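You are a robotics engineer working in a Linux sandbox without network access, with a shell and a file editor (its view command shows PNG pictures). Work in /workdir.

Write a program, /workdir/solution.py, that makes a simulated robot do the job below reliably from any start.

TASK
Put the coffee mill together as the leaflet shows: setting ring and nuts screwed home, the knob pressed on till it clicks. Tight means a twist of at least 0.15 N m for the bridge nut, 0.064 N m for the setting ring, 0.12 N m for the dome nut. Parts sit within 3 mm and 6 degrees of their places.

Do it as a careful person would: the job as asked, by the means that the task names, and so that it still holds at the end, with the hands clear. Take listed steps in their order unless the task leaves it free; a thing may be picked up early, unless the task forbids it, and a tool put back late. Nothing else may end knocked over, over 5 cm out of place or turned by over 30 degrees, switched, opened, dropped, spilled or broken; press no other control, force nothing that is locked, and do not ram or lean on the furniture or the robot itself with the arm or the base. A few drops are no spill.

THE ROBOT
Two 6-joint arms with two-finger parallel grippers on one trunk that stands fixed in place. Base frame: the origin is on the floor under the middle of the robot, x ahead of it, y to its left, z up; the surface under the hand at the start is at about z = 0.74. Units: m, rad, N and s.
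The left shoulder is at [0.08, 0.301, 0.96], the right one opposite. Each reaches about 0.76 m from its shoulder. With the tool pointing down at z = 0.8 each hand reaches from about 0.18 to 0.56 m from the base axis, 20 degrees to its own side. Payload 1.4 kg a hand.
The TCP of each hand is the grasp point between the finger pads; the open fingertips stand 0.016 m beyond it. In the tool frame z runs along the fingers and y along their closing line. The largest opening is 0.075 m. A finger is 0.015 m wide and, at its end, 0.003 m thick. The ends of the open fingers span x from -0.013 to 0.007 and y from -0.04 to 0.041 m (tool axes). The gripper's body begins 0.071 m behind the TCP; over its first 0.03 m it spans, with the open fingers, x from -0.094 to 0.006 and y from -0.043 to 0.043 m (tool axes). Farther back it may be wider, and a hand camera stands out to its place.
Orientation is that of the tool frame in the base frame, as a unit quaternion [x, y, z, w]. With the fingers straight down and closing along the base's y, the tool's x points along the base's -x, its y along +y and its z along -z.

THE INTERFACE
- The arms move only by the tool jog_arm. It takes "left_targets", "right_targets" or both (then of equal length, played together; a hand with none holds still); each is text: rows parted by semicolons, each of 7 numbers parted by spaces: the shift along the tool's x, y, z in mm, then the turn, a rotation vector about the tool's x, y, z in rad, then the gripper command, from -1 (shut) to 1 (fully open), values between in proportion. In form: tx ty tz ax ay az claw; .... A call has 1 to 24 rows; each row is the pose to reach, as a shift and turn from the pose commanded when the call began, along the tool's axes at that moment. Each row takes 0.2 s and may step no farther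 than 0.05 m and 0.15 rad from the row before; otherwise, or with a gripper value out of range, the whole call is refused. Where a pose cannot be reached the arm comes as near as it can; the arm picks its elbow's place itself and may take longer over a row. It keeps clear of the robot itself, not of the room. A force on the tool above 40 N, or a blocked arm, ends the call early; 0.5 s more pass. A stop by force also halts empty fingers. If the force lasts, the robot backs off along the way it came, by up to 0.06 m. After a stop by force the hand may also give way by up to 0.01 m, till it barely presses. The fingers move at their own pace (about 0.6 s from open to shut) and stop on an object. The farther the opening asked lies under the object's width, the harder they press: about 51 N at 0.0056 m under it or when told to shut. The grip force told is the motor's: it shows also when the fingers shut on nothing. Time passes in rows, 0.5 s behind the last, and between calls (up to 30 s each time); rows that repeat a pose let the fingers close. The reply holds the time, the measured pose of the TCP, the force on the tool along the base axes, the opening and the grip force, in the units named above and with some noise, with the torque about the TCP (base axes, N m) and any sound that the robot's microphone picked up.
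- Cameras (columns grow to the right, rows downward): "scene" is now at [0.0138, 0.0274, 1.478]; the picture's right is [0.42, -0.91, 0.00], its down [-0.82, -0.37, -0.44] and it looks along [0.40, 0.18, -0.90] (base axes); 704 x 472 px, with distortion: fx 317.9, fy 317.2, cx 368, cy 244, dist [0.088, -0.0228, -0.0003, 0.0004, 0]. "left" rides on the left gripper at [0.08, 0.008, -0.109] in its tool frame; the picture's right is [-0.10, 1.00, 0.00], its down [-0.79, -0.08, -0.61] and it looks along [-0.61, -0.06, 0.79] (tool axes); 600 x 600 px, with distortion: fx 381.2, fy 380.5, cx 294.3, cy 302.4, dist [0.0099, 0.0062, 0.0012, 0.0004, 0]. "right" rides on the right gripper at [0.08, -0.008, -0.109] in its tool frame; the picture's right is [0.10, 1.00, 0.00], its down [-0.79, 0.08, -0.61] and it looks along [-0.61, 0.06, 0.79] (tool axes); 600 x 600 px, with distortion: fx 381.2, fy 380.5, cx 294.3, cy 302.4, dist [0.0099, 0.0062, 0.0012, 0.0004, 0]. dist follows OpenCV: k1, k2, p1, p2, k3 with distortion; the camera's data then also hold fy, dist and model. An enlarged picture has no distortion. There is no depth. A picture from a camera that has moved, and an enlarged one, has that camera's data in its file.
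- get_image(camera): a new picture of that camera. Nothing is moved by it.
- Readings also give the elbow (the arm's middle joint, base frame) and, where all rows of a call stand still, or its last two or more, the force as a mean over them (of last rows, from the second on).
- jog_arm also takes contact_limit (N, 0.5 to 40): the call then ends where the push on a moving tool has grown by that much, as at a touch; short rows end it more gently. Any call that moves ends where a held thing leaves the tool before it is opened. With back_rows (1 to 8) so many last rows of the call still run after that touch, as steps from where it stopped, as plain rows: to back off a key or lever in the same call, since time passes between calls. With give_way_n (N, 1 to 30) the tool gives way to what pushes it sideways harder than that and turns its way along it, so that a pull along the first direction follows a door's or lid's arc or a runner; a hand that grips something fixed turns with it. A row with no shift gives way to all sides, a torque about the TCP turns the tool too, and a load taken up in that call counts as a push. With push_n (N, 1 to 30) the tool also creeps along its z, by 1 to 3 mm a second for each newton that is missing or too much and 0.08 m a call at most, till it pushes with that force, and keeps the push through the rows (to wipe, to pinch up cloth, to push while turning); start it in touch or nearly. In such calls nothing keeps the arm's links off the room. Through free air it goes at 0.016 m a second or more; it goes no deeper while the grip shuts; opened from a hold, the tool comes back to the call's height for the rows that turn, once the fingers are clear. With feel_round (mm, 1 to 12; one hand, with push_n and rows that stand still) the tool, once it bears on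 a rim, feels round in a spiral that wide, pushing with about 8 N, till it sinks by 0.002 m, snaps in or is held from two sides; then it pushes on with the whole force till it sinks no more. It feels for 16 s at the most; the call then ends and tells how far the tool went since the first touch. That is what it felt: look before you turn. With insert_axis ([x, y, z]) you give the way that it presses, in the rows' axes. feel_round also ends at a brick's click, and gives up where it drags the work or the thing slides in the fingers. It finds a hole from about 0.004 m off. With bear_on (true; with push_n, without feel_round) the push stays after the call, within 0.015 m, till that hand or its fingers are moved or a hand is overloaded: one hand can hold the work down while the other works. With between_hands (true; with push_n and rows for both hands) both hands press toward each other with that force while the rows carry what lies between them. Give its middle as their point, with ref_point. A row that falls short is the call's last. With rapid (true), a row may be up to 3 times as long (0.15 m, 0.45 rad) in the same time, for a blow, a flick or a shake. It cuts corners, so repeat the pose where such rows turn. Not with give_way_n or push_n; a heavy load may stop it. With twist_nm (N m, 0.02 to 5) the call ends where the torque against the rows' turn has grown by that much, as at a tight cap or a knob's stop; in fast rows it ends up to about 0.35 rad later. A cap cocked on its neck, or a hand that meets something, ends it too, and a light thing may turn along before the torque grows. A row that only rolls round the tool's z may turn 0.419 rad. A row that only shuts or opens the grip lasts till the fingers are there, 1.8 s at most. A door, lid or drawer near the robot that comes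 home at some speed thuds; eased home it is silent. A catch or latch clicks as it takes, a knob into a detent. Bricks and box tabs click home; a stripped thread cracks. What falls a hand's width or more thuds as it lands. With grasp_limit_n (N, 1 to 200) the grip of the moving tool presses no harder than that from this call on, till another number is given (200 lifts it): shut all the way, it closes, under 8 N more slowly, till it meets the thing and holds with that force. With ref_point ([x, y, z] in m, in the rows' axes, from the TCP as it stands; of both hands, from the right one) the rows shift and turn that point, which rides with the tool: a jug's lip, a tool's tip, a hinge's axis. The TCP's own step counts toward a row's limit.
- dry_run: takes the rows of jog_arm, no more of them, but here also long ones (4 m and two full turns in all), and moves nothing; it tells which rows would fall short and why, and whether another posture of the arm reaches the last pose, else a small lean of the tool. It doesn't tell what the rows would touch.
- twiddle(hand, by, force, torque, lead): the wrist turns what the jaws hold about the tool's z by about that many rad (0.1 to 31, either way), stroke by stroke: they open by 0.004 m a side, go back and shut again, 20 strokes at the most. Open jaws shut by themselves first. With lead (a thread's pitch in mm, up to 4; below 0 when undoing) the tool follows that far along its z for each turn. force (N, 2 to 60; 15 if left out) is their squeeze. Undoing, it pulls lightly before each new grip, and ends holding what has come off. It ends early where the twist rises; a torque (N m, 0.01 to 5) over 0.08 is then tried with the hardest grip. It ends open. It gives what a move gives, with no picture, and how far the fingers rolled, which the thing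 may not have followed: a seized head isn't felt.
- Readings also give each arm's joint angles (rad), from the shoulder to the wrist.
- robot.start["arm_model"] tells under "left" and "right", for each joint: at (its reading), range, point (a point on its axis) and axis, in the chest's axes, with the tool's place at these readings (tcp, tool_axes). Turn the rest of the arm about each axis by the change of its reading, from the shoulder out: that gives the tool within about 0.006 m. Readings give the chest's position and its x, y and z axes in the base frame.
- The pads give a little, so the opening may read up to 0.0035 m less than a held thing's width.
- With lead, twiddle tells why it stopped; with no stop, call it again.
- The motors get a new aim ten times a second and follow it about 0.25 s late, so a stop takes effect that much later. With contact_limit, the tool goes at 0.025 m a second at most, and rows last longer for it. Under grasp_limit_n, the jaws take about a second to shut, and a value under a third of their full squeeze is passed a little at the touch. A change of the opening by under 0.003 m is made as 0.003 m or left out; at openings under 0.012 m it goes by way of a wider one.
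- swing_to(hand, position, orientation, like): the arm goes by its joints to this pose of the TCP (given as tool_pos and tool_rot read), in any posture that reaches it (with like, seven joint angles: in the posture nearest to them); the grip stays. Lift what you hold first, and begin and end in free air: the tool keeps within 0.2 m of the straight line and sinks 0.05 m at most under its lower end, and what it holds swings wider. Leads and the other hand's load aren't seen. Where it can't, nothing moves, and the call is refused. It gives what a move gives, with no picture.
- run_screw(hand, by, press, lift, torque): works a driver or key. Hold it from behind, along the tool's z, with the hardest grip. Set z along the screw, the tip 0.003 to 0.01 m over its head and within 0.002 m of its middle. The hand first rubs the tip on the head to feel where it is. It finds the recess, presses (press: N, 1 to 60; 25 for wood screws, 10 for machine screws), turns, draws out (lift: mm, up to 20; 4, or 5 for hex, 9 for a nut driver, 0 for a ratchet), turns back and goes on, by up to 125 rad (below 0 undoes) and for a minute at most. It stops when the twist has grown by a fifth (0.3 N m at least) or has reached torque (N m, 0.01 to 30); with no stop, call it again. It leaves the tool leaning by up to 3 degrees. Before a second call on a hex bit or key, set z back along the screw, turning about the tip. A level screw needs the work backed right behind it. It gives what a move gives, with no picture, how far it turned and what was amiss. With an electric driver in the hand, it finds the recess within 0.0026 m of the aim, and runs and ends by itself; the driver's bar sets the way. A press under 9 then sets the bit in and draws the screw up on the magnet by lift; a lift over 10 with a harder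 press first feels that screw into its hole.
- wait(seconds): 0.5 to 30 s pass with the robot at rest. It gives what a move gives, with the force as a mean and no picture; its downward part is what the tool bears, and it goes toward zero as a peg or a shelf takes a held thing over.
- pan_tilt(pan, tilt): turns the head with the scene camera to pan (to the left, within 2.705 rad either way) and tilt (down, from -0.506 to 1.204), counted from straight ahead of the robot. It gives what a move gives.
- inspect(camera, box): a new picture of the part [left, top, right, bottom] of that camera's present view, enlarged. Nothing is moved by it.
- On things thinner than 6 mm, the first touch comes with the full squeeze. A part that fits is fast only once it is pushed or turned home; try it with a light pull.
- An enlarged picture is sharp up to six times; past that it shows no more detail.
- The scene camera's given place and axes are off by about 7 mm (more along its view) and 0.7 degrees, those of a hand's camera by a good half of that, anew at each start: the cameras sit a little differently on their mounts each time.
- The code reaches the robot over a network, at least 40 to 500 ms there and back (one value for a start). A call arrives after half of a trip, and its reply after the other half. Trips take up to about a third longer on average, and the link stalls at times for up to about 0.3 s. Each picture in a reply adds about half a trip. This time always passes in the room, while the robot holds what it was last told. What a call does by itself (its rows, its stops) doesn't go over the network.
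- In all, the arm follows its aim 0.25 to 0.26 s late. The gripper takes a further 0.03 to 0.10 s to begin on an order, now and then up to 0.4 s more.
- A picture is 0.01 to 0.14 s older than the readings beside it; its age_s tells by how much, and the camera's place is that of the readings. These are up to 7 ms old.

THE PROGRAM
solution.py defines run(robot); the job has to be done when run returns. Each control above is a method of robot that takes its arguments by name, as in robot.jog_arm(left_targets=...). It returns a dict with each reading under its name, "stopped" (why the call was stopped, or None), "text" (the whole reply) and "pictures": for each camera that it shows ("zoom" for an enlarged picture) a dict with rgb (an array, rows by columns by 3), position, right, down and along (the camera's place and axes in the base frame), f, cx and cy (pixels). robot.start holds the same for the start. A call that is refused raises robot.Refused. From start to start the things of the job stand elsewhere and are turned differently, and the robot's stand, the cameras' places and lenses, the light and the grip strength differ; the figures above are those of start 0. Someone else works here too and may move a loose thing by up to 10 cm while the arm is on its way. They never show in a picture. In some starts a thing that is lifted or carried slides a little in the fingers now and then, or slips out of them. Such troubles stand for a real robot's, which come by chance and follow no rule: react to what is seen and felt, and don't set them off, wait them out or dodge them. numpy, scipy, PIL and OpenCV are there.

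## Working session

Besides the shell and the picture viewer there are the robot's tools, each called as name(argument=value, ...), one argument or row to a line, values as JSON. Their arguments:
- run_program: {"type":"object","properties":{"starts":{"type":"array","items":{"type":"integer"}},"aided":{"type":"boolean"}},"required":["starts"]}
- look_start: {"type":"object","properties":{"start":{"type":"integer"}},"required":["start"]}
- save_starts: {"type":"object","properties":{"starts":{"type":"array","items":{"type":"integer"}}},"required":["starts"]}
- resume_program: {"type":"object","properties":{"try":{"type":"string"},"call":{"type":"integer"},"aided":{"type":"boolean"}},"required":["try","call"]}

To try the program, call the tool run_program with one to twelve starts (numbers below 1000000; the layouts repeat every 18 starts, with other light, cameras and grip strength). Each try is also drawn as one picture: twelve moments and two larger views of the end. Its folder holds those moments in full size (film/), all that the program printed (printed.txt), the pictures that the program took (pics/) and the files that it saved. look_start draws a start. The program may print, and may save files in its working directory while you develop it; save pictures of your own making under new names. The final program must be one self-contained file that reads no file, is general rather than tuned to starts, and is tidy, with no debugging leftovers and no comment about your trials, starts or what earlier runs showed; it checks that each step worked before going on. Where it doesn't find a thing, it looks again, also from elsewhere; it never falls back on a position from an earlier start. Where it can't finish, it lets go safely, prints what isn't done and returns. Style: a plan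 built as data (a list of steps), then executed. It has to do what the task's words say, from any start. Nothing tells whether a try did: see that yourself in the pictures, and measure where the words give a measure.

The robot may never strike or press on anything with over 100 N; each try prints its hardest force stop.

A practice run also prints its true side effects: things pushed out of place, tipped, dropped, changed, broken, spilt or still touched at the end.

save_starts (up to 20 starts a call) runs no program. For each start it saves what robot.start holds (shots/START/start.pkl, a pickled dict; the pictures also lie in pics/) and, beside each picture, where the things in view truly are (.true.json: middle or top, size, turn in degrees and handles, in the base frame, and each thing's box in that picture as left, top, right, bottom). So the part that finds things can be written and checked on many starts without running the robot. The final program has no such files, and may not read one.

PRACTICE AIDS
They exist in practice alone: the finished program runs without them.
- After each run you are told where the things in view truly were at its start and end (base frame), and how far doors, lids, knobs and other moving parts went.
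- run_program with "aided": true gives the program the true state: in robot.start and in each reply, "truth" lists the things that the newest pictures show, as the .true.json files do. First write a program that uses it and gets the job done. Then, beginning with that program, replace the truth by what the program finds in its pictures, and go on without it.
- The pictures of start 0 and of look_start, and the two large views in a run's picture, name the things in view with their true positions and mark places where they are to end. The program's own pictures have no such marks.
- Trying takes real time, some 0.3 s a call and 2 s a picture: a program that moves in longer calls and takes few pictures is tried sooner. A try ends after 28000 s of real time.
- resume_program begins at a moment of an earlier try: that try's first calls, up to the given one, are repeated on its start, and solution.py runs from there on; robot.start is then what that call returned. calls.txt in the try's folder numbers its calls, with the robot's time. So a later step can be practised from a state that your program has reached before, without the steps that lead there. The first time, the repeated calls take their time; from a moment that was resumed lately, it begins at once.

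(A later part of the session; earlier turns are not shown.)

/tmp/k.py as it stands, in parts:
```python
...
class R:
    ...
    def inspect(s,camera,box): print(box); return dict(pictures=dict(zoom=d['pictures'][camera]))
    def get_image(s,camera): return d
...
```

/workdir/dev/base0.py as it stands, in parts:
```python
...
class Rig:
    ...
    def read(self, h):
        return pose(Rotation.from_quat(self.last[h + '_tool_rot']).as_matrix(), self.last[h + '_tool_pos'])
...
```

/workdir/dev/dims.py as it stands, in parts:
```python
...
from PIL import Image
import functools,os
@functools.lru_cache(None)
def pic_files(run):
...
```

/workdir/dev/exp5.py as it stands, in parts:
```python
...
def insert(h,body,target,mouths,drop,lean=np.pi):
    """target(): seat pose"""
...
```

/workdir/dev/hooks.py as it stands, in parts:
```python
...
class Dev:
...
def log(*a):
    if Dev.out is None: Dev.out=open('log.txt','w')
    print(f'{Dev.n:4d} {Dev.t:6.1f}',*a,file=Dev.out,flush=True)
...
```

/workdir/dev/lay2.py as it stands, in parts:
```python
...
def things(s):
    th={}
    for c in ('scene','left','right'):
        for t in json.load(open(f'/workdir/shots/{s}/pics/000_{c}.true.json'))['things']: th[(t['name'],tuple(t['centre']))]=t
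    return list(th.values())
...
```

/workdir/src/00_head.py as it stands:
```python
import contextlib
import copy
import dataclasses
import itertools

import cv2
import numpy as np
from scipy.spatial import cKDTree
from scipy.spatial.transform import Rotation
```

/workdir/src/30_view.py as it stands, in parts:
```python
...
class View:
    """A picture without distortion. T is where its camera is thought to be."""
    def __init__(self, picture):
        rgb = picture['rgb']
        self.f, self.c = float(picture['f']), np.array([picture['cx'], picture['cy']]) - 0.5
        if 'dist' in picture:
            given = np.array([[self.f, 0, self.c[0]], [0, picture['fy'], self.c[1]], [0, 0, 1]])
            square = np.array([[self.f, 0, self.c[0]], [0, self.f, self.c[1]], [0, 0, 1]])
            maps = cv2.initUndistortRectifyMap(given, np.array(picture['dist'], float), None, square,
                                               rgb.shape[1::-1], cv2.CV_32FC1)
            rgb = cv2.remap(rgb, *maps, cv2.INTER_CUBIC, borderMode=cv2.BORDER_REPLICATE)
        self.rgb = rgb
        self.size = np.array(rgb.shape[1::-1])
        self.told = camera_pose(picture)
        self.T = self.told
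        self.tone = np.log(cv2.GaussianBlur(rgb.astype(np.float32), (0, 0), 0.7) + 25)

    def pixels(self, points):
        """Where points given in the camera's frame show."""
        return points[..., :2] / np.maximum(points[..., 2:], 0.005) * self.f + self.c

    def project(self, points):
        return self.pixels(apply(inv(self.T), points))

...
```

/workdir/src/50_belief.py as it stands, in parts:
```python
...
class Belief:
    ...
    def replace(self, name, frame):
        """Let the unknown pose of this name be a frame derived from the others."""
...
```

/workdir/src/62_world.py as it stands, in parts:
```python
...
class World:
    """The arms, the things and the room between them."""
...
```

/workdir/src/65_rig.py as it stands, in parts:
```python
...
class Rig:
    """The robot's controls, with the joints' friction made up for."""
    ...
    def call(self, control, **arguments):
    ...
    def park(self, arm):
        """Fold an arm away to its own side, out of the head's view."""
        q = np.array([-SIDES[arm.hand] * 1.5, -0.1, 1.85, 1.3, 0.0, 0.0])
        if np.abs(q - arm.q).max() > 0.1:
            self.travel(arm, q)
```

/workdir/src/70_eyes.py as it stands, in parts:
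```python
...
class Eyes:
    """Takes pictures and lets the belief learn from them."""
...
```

```bash
cd /workdir && cat src/85_mill.py src/87_screw.py
```

```text
# ---------------------------------------------------------------- the steps of the job

@dataclasses.dataclass
class Step:
    """One thing to do with one part. Heights are in mm over the case's foot, x in mm along the bridge.

    The part goes down along its guide, past the mouths (where it first meets something narrow) to its seat, and is
    let go drop above that. A threaded part stops at first by thread short of its seat, and takes torque (N m).
    What is held by the other hand meanwhile keeps the spindle from turning along."""
    action: str
    name: str
    seat: float = 0.0
    mouths: tuple = ()
    guide: str = 'case'
    x: float = 0.0
    drop: float = 0.0
    thread: float = 0.0
    pitch: float = 0.0
    torque: float = 0.0
    held: str = ''


HUB, SQUARE = 9.5 * MM, 6.0 * MM
ALL_ROUND = np.arange(24) * np.pi / 12


class Mill:
    """Puts parts onto the mill."""

    def __init__(self, hands):
        self.hands, self.rig, self.eyes, self.world = hands, hands.rig, hands.eyes, hands.world
        self.case = self.world['case']

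    def place(self, step, height):
        """The pose on a step's axis at this height."""
        case = self.case.T
        if step.guide == 'case':
            return case @ shift(step.x * MM, 0, height * MM)
        guide = self.world[step.guide].T
        guide = guide @ shift(step.x * MM)
        return guide @ shift(z=(case[2, 3] + height * MM - guide[2, 3]) / guide[2, 2])

    def offset(self, step):
        """How far a part is from its seat: sideways and upward (mm), and its tilt (degrees)."""
        T = inv(self.place(step, step.seat)) @ self.world[step.name].T
        return norm(T[:2, 3]) / MM, T[2, 3] / MM, np.degrees(angle(T[:3, 2], UP))

    def on_axis(self, step, play):
        """A part is on its step's axis, wherever it was thought to be. Along it, it may have moved by about play (m)."""
        body = self.world[step.name]
        body.unsettle((0.5 * MM, 0.5 * MM, play), (0.02, 0.02, 0), np.zeros(3))
        frame = body.frame().seen_from(self.world[step.guide].frame() @ shift(step.x * MM))
        self.world.belief.observe(frame.J[[0, 1, 3, 4]], np.r_[-frame.T[:2, 3], rotvec(swing(frame.T[:3, 2], UP))[:2]],
                                  [0.35 * MM] * 2 + [min(0.015, 0.5 * MM / body.shape.high[2])] * 2)
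        if step.guide == 'spindle':
            self.on_axis(Step('', 'spindle'), 0.1 * MM)

    def station(self, step, spins):
        """Where a part is let go, turned in any of these ways against the case."""
        end = step.seat + step.thread + step.drop
        place = pose(self.case.T[:3, :3], self.place(step, end)[:3, 3])
        return Station([place @ turn(z=spin) for spin in spins], UP * (step.mouths[0] + 14 - end) * MM, 1.0, care=8)

    def bring(self, step, spins):
        """Fetch a part and hold it over its place. Returns the arm, and the part's goal as a function of height."""
        body, hands, station = self.world[step.name], self.hands, self.station(step, spins)
        arm = hands.fetch(body, station)
        chosen = hands.hold_at(arm, station)
        spin = inv(self.case.T) @ chosen
        hands.carry(arm, shift(*station.way) @ chosen)

        def goal(height):
            place = self.place(step, height)
            return stood(body.T, place, True) if body.shape.turned else pose((self.case.T @ spin)[:3, :3], place[:3, 3])
        return arm, goal

    def line_up(self, arm, goal):
        """Bring the held part to a goal that is worked out anew from each look."""
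        body = arm.load
        self.rig.glide(arm, goal() @ inv(body.local), pace=0.3)
        for _ in range(4):
            self.hands.watch(arm)
            if norm(gap(body.T, goal())[:2]) < 0.6 * MM:
                break
            self.rig.settle(arm, goal(), body.local)

    def enter(self, arm, goal, mouth, lowest, keyed=False):
        """Pass a mouth. Where the part meets the rim instead, it is lifted and tried a little to one side."""
        body, depth = arm.load, min(6, mouth - lowest)
        for x, y in ((0, 0), (0, 0), (0.9, 0), (-0.9, 0), (0, 0.9), (0, -0.9)):
            aside = shift(x * MM, y * MM)
            self.line_up(arm, lambda: aside @ goal(mouth + 2.5))
            for twist in (0.0, 0.2, -0.2) if keyed else (0.0,):
                self.rig.glide(arm, aside @ goal(mouth - depth) @ turn(z=twist) @ inv(body.local), pace=0.1)
                if gap(body.T, goal(mouth))[2] > 0.35 * depth * MM:
                    return
            body.unsettle(0.4 * MM, 0.03, arm.grip.place[:3, 3])
        raise Trouble(f'the {body.name} does not go on')

    def lower(self, step, spins=None):
        """Lower a part onto its seat, or onto the start of its thread."""
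        body = self.world[step.name]
        arm, goal = self.bring(step, spins or (ALL_ROUND if body.shape.turned else (0, np.pi)))
        lowest = step.seat + step.thread + step.drop - 2
        for mouth in step.mouths:
            self.enter(arm, goal, mouth, lowest - 1, keyed=body.kind == 'crank' and mouth == step.mouths[-1])
        self.rig.glide(arm, goal(lowest) @ inv(body.local), pace=0.15)
        self.hands.watch(arm)
        self.release(arm, step)

    def release(self, arm, step):
        body, rest = arm.load, step.seat + step.thread
        fall = max(self.offset(step)[1] - step.thread, 0) * MM
        parent = self.world['crank' if step.guide == 'crank' else 'case']
        if step.guide == 'spindle':
            self.world['spindle'].unsettle((0.3 * MM, 0.3 * MM, 0.1 * MM), 0.005)
        if step.guide == 'crank':
            parent.unsettle(0, (0, 0, 0.04), np.zeros(3))
        self.hands.let_go(arm, parent, min(fall, 0.006))
        self.on_axis(step, 1.5 * MM)
        if body not in self.eyes.look(arm, body):
            raise Lost(body, 'is not seen on its seat')
        aside, above, tilt = self.offset(step)
        if aside > 2.6 or above > step.thread + 2 or tilt > 5 + step.thread:
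            raise Trouble(f'the {body.name} does not sit right')
        if not step.thread and parent is self.case:
            body.level_at(rest * MM, 0.3 * MM)

    def screw(self, step):
        body, arm = self.world[step.name], self.world.arms['left']
        with Screwing(self, step) as screwing:
            screwing.run()
        self.case.unsettle((1.5 * MM, 1.5 * MM, 0), (0, 0, 0.02))
        if step.held == 'crank':
            self.world['crank'].unsettle(0, 0.05, np.zeros(3))
            self.world['crank'].level_at(step.seat * MM - HUB, 0.5 * MM)
        self.on_axis(step, 1.5 * MM)
        self.eyes.look(arm)
        self.eyes.look(arm, body)
        if self.offset(step)[1] > 3:
            raise Trouble(f'the {body.name} is tight before it is home')
        body.level_at(step.seat * MM, 0.3 * MM)

    def toward_helper(self):
        """The diagonal of the case that points most nearly to the right arm. A push on the crank there cannot tip it."""
        way = apply(inv(self.case.T), foot('right'))
        return np.pi / 4 + np.pi / 2 * np.floor(np.arctan2(way[1], way[0]) / (np.pi / 2))

    def key(self, step):
        """Turn the spindle's square to suit the crank, and lower the crank onto it."""
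        spin, spindle = self.toward_helper(), self.world['spindle']
        with Turning(self, Step('', 'setting ring', guide='spindle'), spindle, SQUARE, lambda: step.seat + 3) as turning:
            turning.square(yaw_of(self.case.T) + spin)
        self.lower(step, [spin])

    def press(self, step):
        """Press a part on, harder and harder, until it clicks."""
        rig, body = self.rig, self.world[step.name]
        arm, goal = self.bring(step, ALL_ROUND)
        self.enter(arm, goal, step.mouths[0], step.seat)
        rig.heard = ''
        rig.grip(arm, 0.0, 200)
        rig.glide(arm, goal(step.seat) @ inv(body.local), pace=0.15)
        for force in (8, 13, 18, 23, 28, 33):
            if not rig.clicked():
                rig.press(arm, -force * UP)
        rig.relax(arm)
        self.hands.watch(arm)
        self.release(arm, step)
        if not rig.clicked():
            raise Trouble(f'the {body.name} has not clicked')

    def point(self, step):
        """Turn the crank by the dome nut until it lies along the bridge, as the leaflet shows it."""
        crank, nut = self.world['crank'], self.world['dome nut']
        for _ in range(4):
            if abs(wrap(yaw_of(crank.local))) < 0.022:
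                return
            with Turning(self, step, nut, 2 * nut.shape.high[0], lambda: step.seat) as turning:
                turning.swivel(yaw_of(self.case.T))
            crank.unsettle(0, (0, 0, 0.04), np.zeros(3))
            self.eyes.look(self.world.arms['left'])
        raise Trouble('the crank does not stay along the bridge')
# ---------------------------------------------------------------- turning things on their axis

class Turning:
    """The left hand stands upright over a step's axis, its fingertips at a height, and turns what it pinches there."""

    def __init__(self, mill, step, body, width, tips):
        self.mill, self.rig, self.eyes, self.world, self.step = mill, mill.rig, mill.eyes, mill.world, step
        self.arm, self.helper = self.world.arms['left'], self.world.arms['right']
        self.body, self.width, self.opening, self.tips = body, width, width + 0.010, tips
        self.engaged = []
        T = self.tool(0)
        self.rolls = np.arange(-24, 25) * 0.1 - inverse(self.arm.hand, T)[5]
        self.tools = np.array([T @ turn(z=roll) for roll in self.rolls])
        self.reached = np.array([leeway(self.arm.solve(tool)) > 0.08 for tool in self.tools])
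        things = self.world.obstacles(self.arm, mill.case, arms=False)
        self.reached = self.clear_of(things[things[:, 2] > T[2, 3] - TIP + 0.003])
        self.first, self.last = self.widest(self.reached)

    def tool(self, roll):
        """The tool's pose at this roll, which counts clockwise."""
        place = self.mill.place(self.step, self.tips()) @ shift(z=TIP)
        return pose(swing(UP, place[:3, 2]) @ DOWN[:3, :3], place[:3, 3]) @ turn(z=roll)

    def clear_of(self, obstacles):
        """Which rolls are reached with the hand clear of these obstacles."""
        def clear(tool):
            fingers, rest = self.world.clearance(self.arm.hand, tool, self.opening, obstacles, floor=False)
            return fingers > 0.0025 and rest > 0.012
        return np.array([reached and clear(tool) for tool, reached in zip(self.tools, self.reached)])

    def widest(self, free):
        """The ends of the longest stroke within the free rolls."""
        runs = [list(run) for good, run in itertools.groupby(range(len(free)), free.__getitem__) if good]
        best = max(runs, key=len, default=[0])
        return self.rolls[best[0]], self.rolls[best[-1]]

    def rolled(self):
        middle = (self.first + self.last) / 2
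        return middle + yaw_of(inv(self.tool(middle)) @ self.arm.T)

    def roll(self, to, pitch=0.0, pace=1.7):
        now = self.rolled()
        rolls = np.linspace(now, to, int(abs(to - now)) + 2)[1:]
        return self.rig.glide(self.arm, *(self.tool(roll) @ shift(z=pitch * abs(roll - now) / (2 * np.pi)) for roll in rolls),
                              pace=pace, rapid=pace > 1)

    def come_down(self, roll):
        if abs(self.last - self.first) < 0.5:
            raise Trouble(f'the {self.body.name} is out of reach')
        self.rig.travel(self.arm, self.arm.solve(shift(z=0.035) @ self.tool(roll)), self.opening)
        if self.world[self.step.name] not in self.eyes.look(self.arm):
            raise Lost(self.world[self.step.name], 'is not on the mill')
        self.engaged.append((self.arm, self.opening))
        self.rig.glide(self.arm, self.tool(roll), pace=0.3)

    def look(self):
        body = self.world[self.step.name]
        self.mill.on_axis(self.step, 0.8 * MM)
        self.mill.case.unsettle((0.5 * MM, 0.5 * MM, 0), (0, 0, 0.008))
        self.eyes.take_in(self.eyes.picture(self.arm.hand, apply(body.T, body.shape.corners), 300))

    def regrip(self, roll, squeeze):
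        rig, arm = self.rig, self.arm
        if not arm.asked:
            rig.grip(arm, self.opening, relaxed=True)
            self.roll(roll)
        self.look()
        rig.settle(arm, self.tool(roll), tolerances=(1.5 * MM, 1.5 * MM, 1.3 * MM, 0.03, 0.03, 0.06))
        rig.grip(arm, 0.0, squeeze)
        if abs(arm.opening - self.width) > 0.0045:
            raise Lost(self.body, 'is not between the fingers')

    def end_at(self, roll):
        self.roll(roll, pace=0.6)
        self.rig.settle(self.arm, self.tool(roll), tolerances=(2.5 * MM, 2.5 * MM, 2.5 * MM, 0.05, 0.05, 0.012))

    def __enter__(self):
        return self

    def __exit__(self, *_):
        for arm, opening in reversed(self.engaged):
            self.rig.grip(arm, opening, relaxed=True)
            self.rig.glide(arm, *(shift(z=0.011) @ arm.T @ shift(z=-back) for back in (0.012, 0.035)), pace=0.4)

    def square(self, yaw):
        """Turn the spindle until its square is in line with yaw. Fingers that shut on its corners try again askew."""
        middle = (self.first + self.last) / 2
        roll = middle + wrap(yaw_of(self.tool(middle)) - yaw, np.pi / 2)
        self.rig.park(self.helper)
        self.come_down(roll)
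        for askew in (0.0, 0.7, 0.35):
            self.regrip(roll + askew * np.sign(middle - roll), 200)
            if self.arm.opening < self.width - 0.0006:
                return self.end_at(roll)
        raise Trouble('the flats of the spindle are not found')

    def swivel(self, yaw):
        """Turn the spindle until the crank points along yaw."""
        crank, middle, most = self.world['crank'], (self.first + self.last) / 2, self.last - self.first - 0.4

        def miss():
            return np.clip(wrap(yaw_of(crank.T) - yaw), -most, most)

        self.rig.park(self.helper)
        self.come_down(middle - miss() / 2)
        self.regrip(middle - miss() / 2, 25)
        for doubt in (0.15, 0.03, 0.02):
            crank.unsettle(0, (0, 0, doubt), np.zeros(3))
            self.eyes.look(self.arm)
            if abs(miss()) < 0.012:
                break
            before = self.rolled()
            self.end_at(np.clip(before + miss(), self.first, self.last))
            crank.respin(before - self.rolled())


# Where the other hand holds a part against the turning, how wide it is there, and how far the fingers reach past it (mm).
STEADY = {'setting ring': ((0, 0, 3.5), 35.0, 6), 'crank': ((82, 0, 21), 11.0, 10)}


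class Screwing(Turning):
    """Runs a threaded part down in strokes, with a grip that slips at the seat, and then tightens it.

    The setting ring is held still instead, and the spindle is turned backward into it."""

    def __init__(self, mill, step):
        body = mill.world[step.name]
        self.backward = step.held == step.name
        self.sense = -1 if self.backward else 1

        def tips():
            above = np.clip(mill.offset(step)[1], 0, step.thread + 1)
            return step.seat + (max(above + 11.5, 14) if self.backward else max(above + 1, 3.4))

        super().__init__(mill, step, body, SQUARE if self.backward else 2 * body.shape.high[0], tips)
        self.squeeze = 200 if self.backward else 0.3 / self.width

    def widest(self, free):
        return super().widest(free)[::self.sense]

    def steady(self):
        """Hold a part from the side with the other hand, so that as long a stroke as may be stays free."""
        helper, body = self.helper, self.world[self.step.held]
        point, width, depth = STEADY[body.kind]
        place = pose(None, apply(body.T, np.array(point) * MM))
        grips = [Grip(body, pose(), width, depth, pitch, 0) for pitch in np.radians((-89, -83, -77, -68, -55, 50, 58, 66))]
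        for grip in grips:
            grip.cost, grip.back = 0.0, 0.04
        station = Station(spun(place, 36), -UP * (self.step.thread + 2) * MM * self.backward)
        holds = Holds(self.world, helper, station, grips, self.world.obstacles(helper, arms=False))
        if body.kind == 'crank':
            holds.costs[np.abs(holds.tools[..., :3, 1] @ body.T[:3, 1]) < 0.62] = np.inf
        strokes, fingers = {}, fingers_shape(width * MM).cloud()
        while (at := holds.best()) not in strokes:
            if at is None:
                raise Trouble(f'the {body.name} cannot be held from the side')
            hand = np.vstack([apply(holds.tools[at], fingers), helper.skin(helper.solve(holds.tools[at]), width * MM)])
            strokes[at] = self.widest(self.clear_of(hand))
            holds.costs[at] += 6 / (abs(np.ptp(strokes[at])) + 0.3) - 1.3
        self.first, self.last = strokes[at]
        grip = grips[at[1]]
        spin = inv(place) @ holds.tools[at]

        def tool(back=0.0):
            return pose(None, apply(body.T, np.array(point) * MM)) @ spin @ shift(z=-back)

        self.rig.park(self.arm)
        self.rig.travel(helper, helper.solve(tool(grip.back)), grip.opening)
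        self.engaged.append((helper, grip.opening))
        for back in (grip.back, 0.02, 0.0):
            self.rig.glide(helper, tool(back), pace=0.4)
            self.eyes.look(helper)
            self.rig.settle(helper, tool(back), tolerances=(2 * MM, 2 * MM, 1.5 * MM, 0.04, 0.04, 0.04))
        self.rig.grip(helper, 0.0, 14)
        if helper.opening < grip.width - 0.008:
            raise Lost(body, 'is not between the fingers')
        if body.kind == 'crank':
            self.rig.grip(helper, helper.opening + 0.007, relaxed=True)
            body.unsettle(0, (0, 0, 0.03), np.zeros(3))

    def twist(self):
        """The torque that the tool puts on the part (N m), less the wrist's own friction."""
        return self.sense * self.rig.reply[self.arm.hand + '_ft_torque'][2] - STICKING[5] * STIFFNESS[5]

    def tighten(self):
        """Turn on in small steps with the hardest grip, bearing down. Tells whether the torque was reached."""
        rig, arm, twists = self.rig, self.arm, [0.0]
        self.regrip(self.first, 200)
        T, down = forward(arm.hand, arm.q), jacobian(arm.hand, arm.q)[2] * (0 if self.step.held else -4) / STIFFNESS
        for roll in np.arange(0.02, min(abs(self.last - self.first), 0.9), 0.035 if self.step.torque > 0.2 else 0.025):
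            rig.command(arm, [inverse(arm.hand, T @ turn(z=self.sense * roll)) + down] * 2)
            twists.append(self.twist())
            if np.mean(twists[-2:]) > self.step.torque:
                return True
            if roll > 0.25 and max(twists) < 0.06:
                break
        return False

    def run(self):
        rig, arm, helper, step = self.rig, self.arm, self.helper, self.step
        if step.held:
            self.steady()
        else:
            rig.park(helper)
        self.come_down(self.first)
        stroke, holding = abs(self.last - self.first), forward(helper.hand, helper.q)
        for turns in np.arange(0, 2 * step.thread / step.pitch + 2, stroke / (2 * np.pi)):
            if self.backward:
                sunk = shift(z=-min(turns * step.pitch, step.thread - 1) * MM) @ holding
                rig.press(helper, -1.5 * UP, inverse(helper.hand, sunk), rows=1)
            self.regrip(self.first, self.squeeze)
            whole = self.roll(self.last, 0.0 if self.backward else step.pitch * MM)
            if whole and self.twist() + self.sense * arm.lead[5] * STIFFNESS[5] < 0.21:
                self.body.sink(np.clip(self.mill.offset(step)[1], 0, step.pitch * stroke / (2 * np.pi)) * MM)
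                continue
            if self.tighten():
                return
            if self.backward:
                rig.grip(helper, 0.0, min(rig.reply[helper.hand + '_grasp_force'] + 6, 26))
        raise Trouble(f'the {step.name} does not get tight')
```

```bash
cd /workdir && cat dev/hooks.py dev/surv.py dev/exp11.py dev/exp12.py dev/lay2.py dev/common.py dev/build.py dev/lg.sh dev/sl.sh; ls runs; ls shots/0 shots/0/pics; df -h /workdir | tail -1; nproc; free -g
```

```text
# ======================= DEV ONLY
import pickle, time, os, json
np.set_printoptions(precision=2, suppress=True, linewidth=220)
TRUE_NAMES={'mill case':'case','grounds drawer':'drawer','burr spindle':'spindle','mill funnel':'funnel','bearing bridge':'bridge','spindle bush':'bush','mill crank':'crank','crank knob':'knob','crank parts board':'right board','burr parts board':'left board','mill leaflet':'leaflet'}
class Dev:
    n=0; t=0; truth={}; out=None; calls=[]; world=None; cpu0=time.process_time(); draw=True
def log(*a):
    if Dev.out is None: Dev.out=open('log.txt','w')
    print(f'{Dev.n:4d} {Dev.t:6.1f}',*a,file=Dev.out,flush=True)
def say(*a): log(*a); print(Dev.n,*a)
def mm(g): return np.r_[g[:3]*1e3,np.degrees(g[3:])]
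def note_truth(r):
    seen={}
    for t in r.get('truth') or []: seen.setdefault(TRUE_NAMES.get(t['name'],t['name']),[]).append(dict(t,n=Dev.n))
    Dev.truth.update(seen)
class Spy:
    def __init__(s,robot): s.r=robot; s.start=robot.start; s.Refused=robot.Refused; note_truth(robot.start)
    def __getattr__(s,name):
        def f(**k):
            Dev.n+=1
            try: r=getattr(s.r,name)(**k)
            except s.Refused as e: log('REFUSED',name,e); Dev.calls.append(dict(n=Dev.n,name=name,args=k,refused=str(e))); raise
            Dev.t=r.get('t',Dev.t); note_truth(r)
            w=Dev.world
            Dev.calls.append(dict(n=Dev.n,name=name,args=k,reply={a:b for a,b in r.items() if a not in('pictures','text')},before={h:(a.q.copy(),a.aim.copy()) for h,a in w.arms.items()} if w else None))
            odd={a:b for a,b in r.items() if b is not None and a not in('text','pictures','truth','t','chest position','chest axes','head pan, tilt','stops so far') and not a.startswith(('left_','right_')) and 'joints allow' not in a}
            if odd and name not in('inspect','get_image'): log('  ',name,odd)
            return r
        return f
def true_gap(body):
    ts=Dev.truth.get(body.kind)
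    if not ts: return ''
    T=body.T; c=apply(T,body.shape.centre); t=min(ts,key=lambda t:norm(t['centre']-c))
    if t['n']!=Dev.n: return ''
    d=(c-t['centre'])*1e3
    return f"err {d[0]:.1f} {d[1]:.1f} {d[2]:.1f} tilt {np.degrees(angle(T[:3,2],UP)):.1f}/{t['tilt']}"+('' if body.shape.turned else f" yaw {np.degrees(wrap(yaw_of(T)-np.radians(t['yaw']))):.1f}")
def overlay(view,traces,name):
    im=(255*(view.rgb/255)**.65).astype(np.uint8)
    for fit,ok in traces:
        if fit is None: continue
        tr=fit.trace
        if not len(tr.points): continue
        px=view.pixels(apply(fit.T,tr.points)); hits=getattr(fit,'hits',np.zeros(len(px)))
        if len(hits)!=len(px): hits=np.zeros(len(px))
        for x,h in zip(px,hits): cv2.circle(im,tuple(np.rint(x*16).astype(int)),12,((0,255,0) if h>.4 else (0,160,255)) if ok else (255,0,255),-1,cv2.LINE_AA,4)
    os.makedirs('ov',exist_ok=True); cv2.imwrite(f'ov/{name}.jpg',im[...,::-1],[cv2.IMWRITE_JPEG_QUALITY,88])
_match=match
def match(view,shape,T,doubt,others,*a,**k):
    fit=_match(view,shape,T,doubt,others,*a,**k); Dev.fit=fit; Dev.args=(T,doubt); return fit
_measure=Eyes.measure
def measure(self,view,body,blinds,*a,**k):
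    Dev.fit=None; r=_measure(self,view,body,blinds,*a,**k); f=Dev.fit
    if f is not None:
        view.__dict__.setdefault('traces',[]).append((f,r is not None))
        view.__dict__.setdefault('cases',[]).append(dict(name=body.name,kind=body.kind,T=Dev.args[0],doubt=Dev.args[1],fit=f.T,q=f.quality,ok=r is not None))
        log(f"      {'+' if r else '-'} {body.name:14s} n{len(f.trace.points):3d} q{f.quality:.2f} s{getattr(f,'surprise',0):4.1f} mv",mm(gap(Dev.args[0],f.T)).round(1),true_gap(body))
    return r
Eyes.measure=measure
def snapshot(view):
    w=Dev.world; os.makedirs('snap',exist_ok=True)
    pickle.dump(dict(n=Dev.n,camera=view.camera,T=view.T,cases=view.__dict__.get('cases',[]),bodies={b.name:b.T for b in w.known()},arms={h:(a.T,a.opening,a.q) for h,a in w.arms.items()},truth={k:v for k,v in Dev.truth.items() if v[0]['n']==Dev.n}),open(f'snap/{Dev.n:04d}.pkl','wb'))
_take=Eyes.take_in
def take_in(self,view,*a,**k):
    log('   look',view.camera,f'f{view.f:.0f}'); r=_take(self,view,*a,**k)
    if Dev.draw: overlay(view,view.__dict__.get('traces',[]),f'{Dev.n:04d}')
    snapshot(view); return r
Eyes.take_in=take_in
_ff=Eyes.find_fingers
def find_fingers(self,arm):
    _ff(self,arm); f=Dev.fit; log('fingers',arm.hand,f'q{f.quality:.2f}',mm(gap(arm.mount,self.belief.values[arm.hand+' camera']))); overlay(f.trace.view,[(f,True)],f'{Dev.n:04d}')
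Eyes.find_fingers=find_fingers
_settle=Rig.settle
def settle(self,arm,goal,point=pose(),*a,**k):
    n=Dev.n; g=mm(gap(arm.T@point,goal)); r=_settle(self,arm,goal,point,*a,**k); log('   settle',r,Dev.n-n,g.round(1),'->',mm(gap(arm.T@point,goal)).round(1)); return r
Rig.settle=settle
def put_from_truth(world,things):
    nuts=0
    for t in things:
        name=TRUE_NAMES.get(t['name'],t['name'])
        if name=='bridge nut': nuts+=1; name+=f' {nuts}'
        if name not in world.bodies: continue
        b=world[name]; R=rot([0,0,np.radians(t['yaw'])]); c=np.array(t['centre'])
        T=pose(R,[c[0],c[1],t['foot_top_z'][0]]) if name in BOARDS else pose(R,c-R@b.shape.centre)
        if t['tilt'] not in (0,180): continue
        b.put(T,spread(.002,.002,.0003,.001,.001,.02))
def finish():
    pickle.dump(Dev.calls,open('calls.pkl','wb')); say('cpu',round(time.process_time()-Dev.cpu0),'t',Dev.t)
def guarded(f):
    def run(robot):
        import traceback
        try: f(Spy(robot))
        except Exception: log(traceback.format_exc()); print(traceback.format_exc()[-200:])
        finish()
    return run
def checkpoint(w,eyes,extra=None):
    os.makedirs('ck',exist_ok=True); nm=lambda p: None if p is None else getattr(p,'hand',None) or p.name
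    pickle.dump(dict(n=Dev.n,values=w.belief.values,slots=w.belief.slots,P=w.belief.P,bodies={b.name:(b.known,nm(b.parent)) for b in w.bodies.values()},
        arms={h:dict({k:getattr(a,k) for k in('q','aim','lead','opening','asked','mount')},load=nm(a.load),grip=a.grip and a.grip.__dict__) for h,a in w.arms.items()},
        whole={c:{k:x for k,x in v.__dict__.items() if k not in('rgb','tone','traces','cases')} for c,v in eyes.whole.items()},extra=extra),open(f'ck/{Dev.n}.pkl','wb')); log('CHECKPOINT',Dev.n,extra)
def restore(robot,path):
    d=pickle.load(open(path,'rb')); real=robot.start; robot.start=pickle.load(open('/workdir/shots/0/start.pkl','rb')); Dev.n=d['n']
    w=Dev.world=World(robot.start); rig=Rig(robot,w); eyes=Eyes(rig); robot.start=rig.reply=real
    w.belief.values,w.belief.slots,w.belief.P=d['values'],d['slots'],d['P']; get=lambda n: None if n is None else w.arms.get(n) or w[n]
    for n,(k,p) in d['bodies'].items(): w[n].known,w[n].parent=k,get(p)
    for h,a in d['arms'].items():
        w.arms[h].__dict__.update(a); w.arms[h].load=get(a['load'])
        if a['grip']: g=w.arms[h].grip=Grip.__new__(Grip); g.__dict__.update(a['grip'])
    for c,v in d['whole'].items(): eyes.whole[c].__dict__.update(v)
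    return w,rig,eyes,d['extra']
_route=route
def route(world,body,goal,*a,**k):
    t=time.process_time(); r=_route(world,body,goal,*a,**k); arm,grip,tool,stop=r
    log('ROUTE',body.name,arm.hand,f'lean {np.degrees(angle(tool[:3,2],-UP)):.0f}','direct' if stop is goal else stop.poses[0][:3,3],inverse(arm.hand,tool),f'{time.process_time()-t:.1f}s'); return r
_take_body=Hands.take
def take(self,arm,body,grip,*a,**k):
    _take_body(self,arm,body,grip,*a,**k); log('took',body.name,arm.opening,self.rig.reply[arm.hand+'_grasp_force'],mm(gap(inv(grip.tool),body.local)).round(1))
Hands.take=take
def tr(kind): return [(t['centre'],t['yaw'],t['tilt']) for t in Dev.truth.get(kind,[]) if t['n']>Dev.n-4]
def wrap_log(cls,name,f):
    old=getattr(cls,name)
    def new(self,*a,**k):
        r=old(self,*a,**k); f(self,r,*a,**k); return r
    setattr(cls,name,new)
def stat(rig,arm):
    r=rig.reply; return 'Mz',r[arm.hand+'_ft_torque'][2],'F',np.array(r[arm.hand+'_force']),'lead',(arm.lead*1e3).round(0),'open',arm.opening,r[arm.hand+'_grasp_force']
wrap_log(Screwing,'twist',lambda s,r: log('TWIST',round(r,2),*stat(s.rig,s.arm)))
wrap_log(Screwing,'roll',lambda s,r,to,pitch=0,pace=0: pitch and log('ROLL',r,round(s.last-s.first,1),*stat(s.rig,s.arm)))
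wrap_log(Screwing,'regrip',lambda s,r,*a: log('OVER',np.array(s.mill.offset(s.step)),[t for k in(s.body.kind,'spindle','case') for t in [[(round(x['centre'][2]*1e3),x['yaw']) for x in Dev.truth.get(k,[])]]]))
wrap_log(Mill,'line_up',lambda s,r,arm,goal: log('LINED',arm.load.name,mm(gap(arm.load.T,goal())).round(1),'z',round((inv(s.case.T)@arm.load.T)[2,3]*1e3,1)))
wrap_log(Mill,'enter',lambda s,r,arm,goal,mouth,*a,**k: log('PASSED',mouth,mm(gap(arm.load.T,goal(mouth))).round(1),*stat(s.rig,arm)))
wrap_log(Hands,'let_go',lambda s,r,arm,*a: log('LETGO'))
for _n in('lower','screw','press','point'): wrap_log(Mill,_n,lambda s,r,step,*a: log('DONE',step.action,step.name,np.array(s.offset(step)),tr(s.world[step.name].kind)))
_fs=Eyes.follow_slide
def follow_slide(self,view,body,pinch):
    P=self.belief.P.copy(); _fs(self,view,body,pinch)
    if np.abs(P-self.belief.P).max()>0: log('SLIDE?',body.name)
Eyes.follow_slide=follow_slide
wrap_log(Rig,'press',lambda s,r,arm,force,*a,**k: norm(force)>2 and log('PRESS',force,r,arm.T[:3,3]*1e3,*stat(s,arm)))
wrap_log(Turning,'end_at',lambda s,r,roll: log('ENDAT',round(roll,2),round(s.rolled(),2),s.arm.opening,tr('spindle'),tr('crank'),np.degrees(yaw_of(s.arm.T))))
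_steady=Screwing.steady
def steady(self):
    t=time.process_time(); _steady(self); log('STEADY',self.first,self.last,self.helper.q,'lean',np.degrees(angle(self.helper.T[:3,2],-UP)),self.helper.opening,time.process_time()-t)
Screwing.steady=steady
_anchor=Rig.anchor
def anchor(self,arm):
    q,l,t=arm.q,arm.lead,Dev.t; _anchor(self,arm); log('ANCHOR',arm.hand,(l*1e3).round(0),((arm.q-q)*1e3).round(0),round(Dev.t-t,1))
Rig.anchor=anchor
def survey_truth(robot,rig,eyes,w):
    for arm in w.arms.values():
        eyes.find_fingers(arm)
        rig.swing(arm,np.array([-SIDES[arm.hand]*1.5,-0.1,1.85,1.3,0,0]))
    rig.call('pan_tilt',pan=.15,tilt=1.05)
    v=eyes.picture('scene'); eyes.whole['scene']=v
    pts=np.array([(x,y,.75) for x in(.15,.72) for y in(-.5,.78)]); px=np.clip(v.project(pts),0,v.size); lo,hi=px.min(0),px.max(0)
    size=v.size/(1400/v.f); n=np.ceil((hi-lo)/size/.97).astype(int)
    things={}
    for x in np.linspace(lo[0],hi[0]-size[0],n[0]):
        for y in np.linspace(lo[1],hi[1]-size[1],n[1]):
            r=robot.inspect(camera='scene',box=[int(x),int(y),int(x+size[0]),int(y+size[1])])
            for t in r.get('truth',[]): things[t['name'],tuple(np.round(t['centre'],2))]=t
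    json.dump(list(things.values()),open('things.json','w'))
    put_from_truth(w,things.values())
def force(rig,arm): return np.array(rig.reply[arm.hand+'_force'])
def find_near(rig,eyes,w,name,at,poses):
    body=w[name]
    for arm in w.arms.values(): rig.park(arm)
    view=eyes.picture('scene',np.array(at)+np.array([(-.05,-.05,0),(.05,.05,0),(.05,-.05,0),(-.05,.05,0)]),100); blinds=eyes.blinds(view); res=[]
    for T in poses:
        body.put(T,spread(.003,.003,.0005,.05,.05,.25)); fit=eyes.fit(view,body,blinds)[1]; res.append(fit.merit() if fit else -1)
    log('FIND',np.array(res)); body.put(poses[int(np.argmax(res))],spread(.003,.003,.0005,.05,.05,.25)); eyes.take_in(view)
STEPS=[Step('screw','setting ring',127,guide='spindle',thread=5.5,pitch=1.25,torque=.115,held='setting ring'),
 Step('lower','lock washer',136,(156.5,147),'spindle',drop=1),
 Step('key','crank',138,(156.5,147),'spindle'),
 Step('lower','dome nut',147.5,(156.5,),'spindle',thread=5.5),
 Step('screw','dome nut',147.5,guide='spindle',thread=5.5,pitch=1.0,torque=.19,held='crank'),
 Step('press','knob',147,(164.6,),'crank',x=82),
 Step('point','dome nut',151,guide='spindle')]
@guarded
def run(robot):
    w,rig,eyes,_=restore(robot,'/workdir/runs/023_start14/ck/935.pkl'); h=Hands(rig,eyes); m=Mill(h); arm=w.arms['left']
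    log([b.name for b in w.bodies.values() if not b.known])
    if not w['knob'].known:
        t=[t for t in json.load(open('/workdir/runs/015_start14/things.json')) if t['name']=='crank knob'][0]; log(t)
    for st in STEPS[1:5]:
        getattr(m,st.action)(st); checkpoint(w,eyes,st.name)
    find_near(rig,eyes,w,'knob',(.318,-.106,.762),[T@lying('knob') for T in spun(shift(.318,-.106,.75),12)]); checkpoint(w,eyes,'found')
    for st in STEPS[5:]:
        getattr(m,st.action)(st); checkpoint(w,eyes,st.name)
@guarded
def run(robot):
    w,rig,eyes,_=restore(robot,'/workdir/runs/024_start14/ck/1332.pkl'); h=Hands(rig,eyes); m=Mill(h); arm=w.arms['left']
    for st in [Step('screw','dome nut',148.5,guide='spindle',thread=-.6,pitch=1.0,torque=.45,held='crank')]:
        try: getattr(m,st.action)(st)
        except Trouble as e: say('TROUBLE',e)
        checkpoint(w,eyes,st.name)
import json,numpy as np
def things(s):
    th={}
    for c in ('scene','left','right'):
        for t in json.load(open(f'/workdir/shots/{s}/pics/000_{c}.true.json'))['things']: th[(t['name'],tuple(t['centre']))]=t
    return list(th.values())
if __name__=='__main__':
  for s in range(18):
    T=things(s); c=[t for t in T if t['name']=='mill case'][0]; p=np.array(c['centre'][:2]); y=np.radians(c['yaw'])
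    dl=np.linalg.norm(p-(.06,.3)); dr=np.linalg.norm(p-(.06,-.3)); o=np.array([np.sin(y),-np.cos(y)])
    st=max(np.linalg.norm(p+k*.051*np.array([np.cos(y),np.sin(y)])-(.06,.3)) for k in(-1,1))
    print(s,p,'yaw',round(c['yaw']),f'L{dl:.2f} R{dr:.2f} stud{st:.2f} open',np.round(o,1),' '.join(f"{t['name'].split()[-1]}:{t['tilt']}" for t in T if t['tilt'] and 'knob' not in t['name']))
import pickle, glob, json, sys, time
for _f in sorted(glob.glob('/workdir/src/*.py')): exec(compile(open(_f).read(),_f,'exec'))
np.set_printoptions(precision=2, suppress=True, linewidth=200)
import sys, glob
# python3 dev/build.py [dev files...]  -> solution.py
parts=[open(f).read().strip('\n') for f in sorted(glob.glob('/workdir/src/*.py'))]+[open(f).read() for f in sys.argv[1:]]
open('/workdir/solution.py','w').write('\n\n\n'.join(parts)+'\n')
#!/bin/bash
# lg.sh run from to [all] : log without the per-body lines unless all
f=$(ls -d /workdir/runs/$1*/ | tail -1)log.txt
awk -v a=$2 -v b=$3 '($1+0>=a && $1+0<=b) || $1!~/^[0-9]+$/' $f | if [ -z "$4" ]; then grep -v '^ *[0-9]* *[0-9.]*       + \|look [lrs]'; else grep -E "$4"; fi | cut -c1-${W:-190} | sed 's/  */ /g'
#!/bin/bash
# short log: sl.sh run from to [regex]
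W=${W:-170} /workdir/dev/lg.sh $1 ${2:-0} ${3:-99999} "${4:-ROLL|OVER|TWIST|PRESS|ENDAT|STEADY|DONE|PASSED|ROUTE|SLIDE|stopped|sound|CHECK|took|LETGO|Trace|File|Error|Trouble|Lost|TROUBLE}" | sed 's/F \[[^]]*\] lead \[.* \([-0-9]*\)\.\] open/l6 \1/'
002_start1
003_start1
004_start1
005_start0
006_start21
006_start3
006_start39
007_start3
007_start8
008_start26
008_start3
009_start3
010_start54
010_start55
010_start56
010_start57
010_start58
010_start59
011_start3
012_start3
013_start3
014_start3
015_start14
016_start14
017_start14
018_start14
019_start14
020_start14
021_start14
022_start14
023_start14
024_start14
025_start14
026_start14
shots/0:
pics
start.pkl

shots/0/pics:
000_left.json
000_left.png
000_left.true.json
000_right.json
000_right.png
000_right.true.json
000_scene.json
000_scene.png
000_scene.true.json
/dev/vda        252G  1.9G   80G   3% /
2
               total        used        free      shared  buff/cache   available
Mem:               3           0           3           0           0           3
Swap:              0           0           0
```

```bash
cd /workdir && python3 dev/mont.py 2 704 shots/3/pics/000_scene.png shots/8/pics/000_scene.png shots/5/pics/000_scene.png shots/13/pics/000_scene.png; cat dev/mont.py; python3 - <<'E'
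import sys; sys.path.insert(0,'dev')
from lay2 import things
import numpy as np
names={}
for s in range(18):
    for t in things(s): names.setdefault(t['name'],[]).append(t['centre'])
for n,c in names.items():
    c=np.array(c); print(n,len(c),c.min(0),c.max(0))
print(things(3)[0])
E
```

```text
import sys
from PIL import Image, ImageDraw
def mont(files,out,cols=4,size=400):
    ims=[Image.open(f).convert('RGB') for f in files]
    h=int(size*max(i.size[1]/i.size[0] for i in ims)); rows=(len(ims)+cols-1)//cols
    o=Image.new('RGB',(cols*size,rows*h))
    for k,(f,im) in enumerate(zip(files,ims)):
        im=im.resize((size,int(size*im.size[1]/im.size[0])),Image.LANCZOS); ImageDraw.Draw(im).text((3,3),f.split('/')[-1][:-4],fill=(255,255,0))
        o.paste(im,((k%cols)*size,(k//cols)*h))
    o.save(out)
if __name__=='__main__': mont(sys.argv[3:],'/tmp/m.png',int(sys.argv[1]),int(sys.argv[2]))
mill case 18 [0.274 0.003 0.804] [0.498 0.273 0.804]
grounds drawer 18 [0.403 0.395 0.769] [0.618 0.655 0.772]
ring burr 17 [0.445 0.214 0.749] [0.641 0.5   0.759]
burr spindle 18 [0.227 0.193 0.746] [0.523 0.611 0.802]
bearing bridge 18 [0.278 0.202 0.763] [0.463 0.466 0.763]
spindle bush 18 [ 0.439 -0.333  0.748] [0.644 0.053 0.757]
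thrust washer 18 [ 0.44  -0.263  0.76 ] [ 0.597 -0.021  0.76 ]
lock washer 18 [ 0.351 -0.174  0.76 ] [0.509 0.056 0.76 ]
mill crank 18 [ 0.353 -0.29   0.772] [ 0.509 -0.062  0.772]
bridge nut 33 [0.188 0.147 0.745] [0.575 0.548 0.755]
setting ring 17 [ 0.308 -0.317  0.744] [ 0.65  -0.009  0.754]
dome nut 18 [ 0.192 -0.433  0.748] [0.589 0.081 0.758]
crank knob 18 [ 0.267 -0.306  0.752] [ 0.603 -0.018  0.767]
crank parts board 10 [ 0.352 -0.264  0.752] [ 0.479 -0.056  0.752]
burr parts board 14 [0.355 0.3   0.749] [0.532 0.521 0.749]
mill leaflet 1 [0.691 0.221 0.873] [0.691 0.221 0.873]
mill funnel 16 [0.219 0.151 0.763] [0.585 0.665 0.768]
{'name': 'mill case', 'centre': [0.362, 0.096, 0.804], 'size': [0.128, 0.128, 0.128], 'yaw': -84.0, 'tilt': 0, 'foot_top_z': [0.74, 0.868], 'box': [429, 147, 601, 312]}
```

View /tmp/m.png

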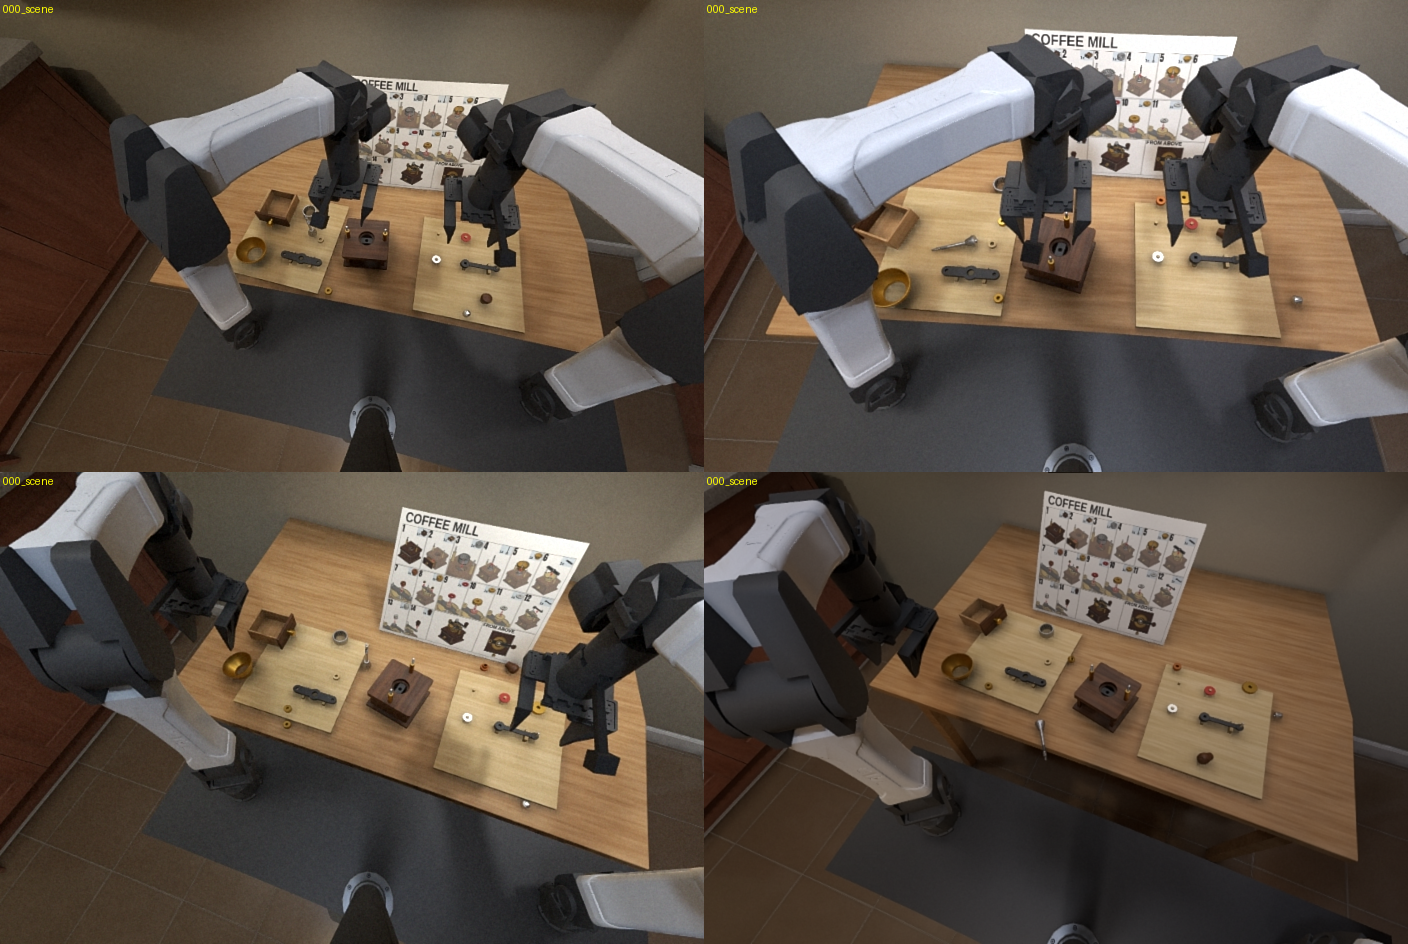

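```bash
cd /workdir && python3 - <<'E'
import re
s=open('src/30_view.py').read()
s=s.replace("""        self.T = self.told
        self.tone = np.log(cv2.GaussianBlur(rgb.astype(np.float32), (0, 0), 0.7) + 25)
""","""        self.T = self.told

    @functools.cached_property
    def tone(self):
        return np.log(cv2.GaussianBlur(self.rgb.astype(np.float32), (0, 0), 0.7) + 25)
""")
open('src/30_view.py','w').write(s)
s=open('src/00_head.py').read()
s=s.replace("import itertools","import functools\nimport itertools")
open('src/00_head.py','w').write(s)
E
cat > dev/exp13.py <<'E'
@guarded
def run(robot):
    w=Dev.world=World(robot.start); rig=Rig(robot,w); eyes=Eyes(rig)
    for arm in w.arms.values(): rig.park(arm)
    rig.call('pan_tilt',pan=.15,tilt=1.05)
    r=robot.get_image(camera='scene'); p0=r['pictures']['scene']; v=View(p0)
    pts=np.array([(x,y,.75) for x in np.linspace(.13,.74,14) for y in np.linspace(-.55,.8,28)]); px=np.clip(v.project(pts),0,v.size); lo,hi=px.min(0),px.max(0)
    size=v.size/(1600/v.f); n=np.ceil((hi-lo)/size/.93).astype(int)
    things={}; tiles=[]
    for x in np.linspace(lo[0],hi[0]-size[0],n[0]):
        for y in np.linspace(lo[1],hi[1]-size[1],n[1]):
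            if not ((px>(x,y))&(px<size+(x,y))).all(1).any(): continue
            box=[int(x),int(y),int(x+size[0]),int(y+size[1])]
            r=robot.inspect(camera='scene',box=box); p=dict(r['pictures']['zoom']); p['box']=box; p['rgb']=cv2.imencode('.png',p['rgb'])[1]; tiles.append(p)
            for t in r.get('truth',[]): things[t['name'],tuple(np.round(t['centre'],2))]=t
    pickle.dump(dict(whole=p0,tiles=tiles,things=list(things.values()),q={h:a.q for h,a in w.arms.items()}),open('survey.pkl','wb'))
E
python3 dev/build.py dev/hooks.py dev/exp13.py
```

```text
(no output)
```

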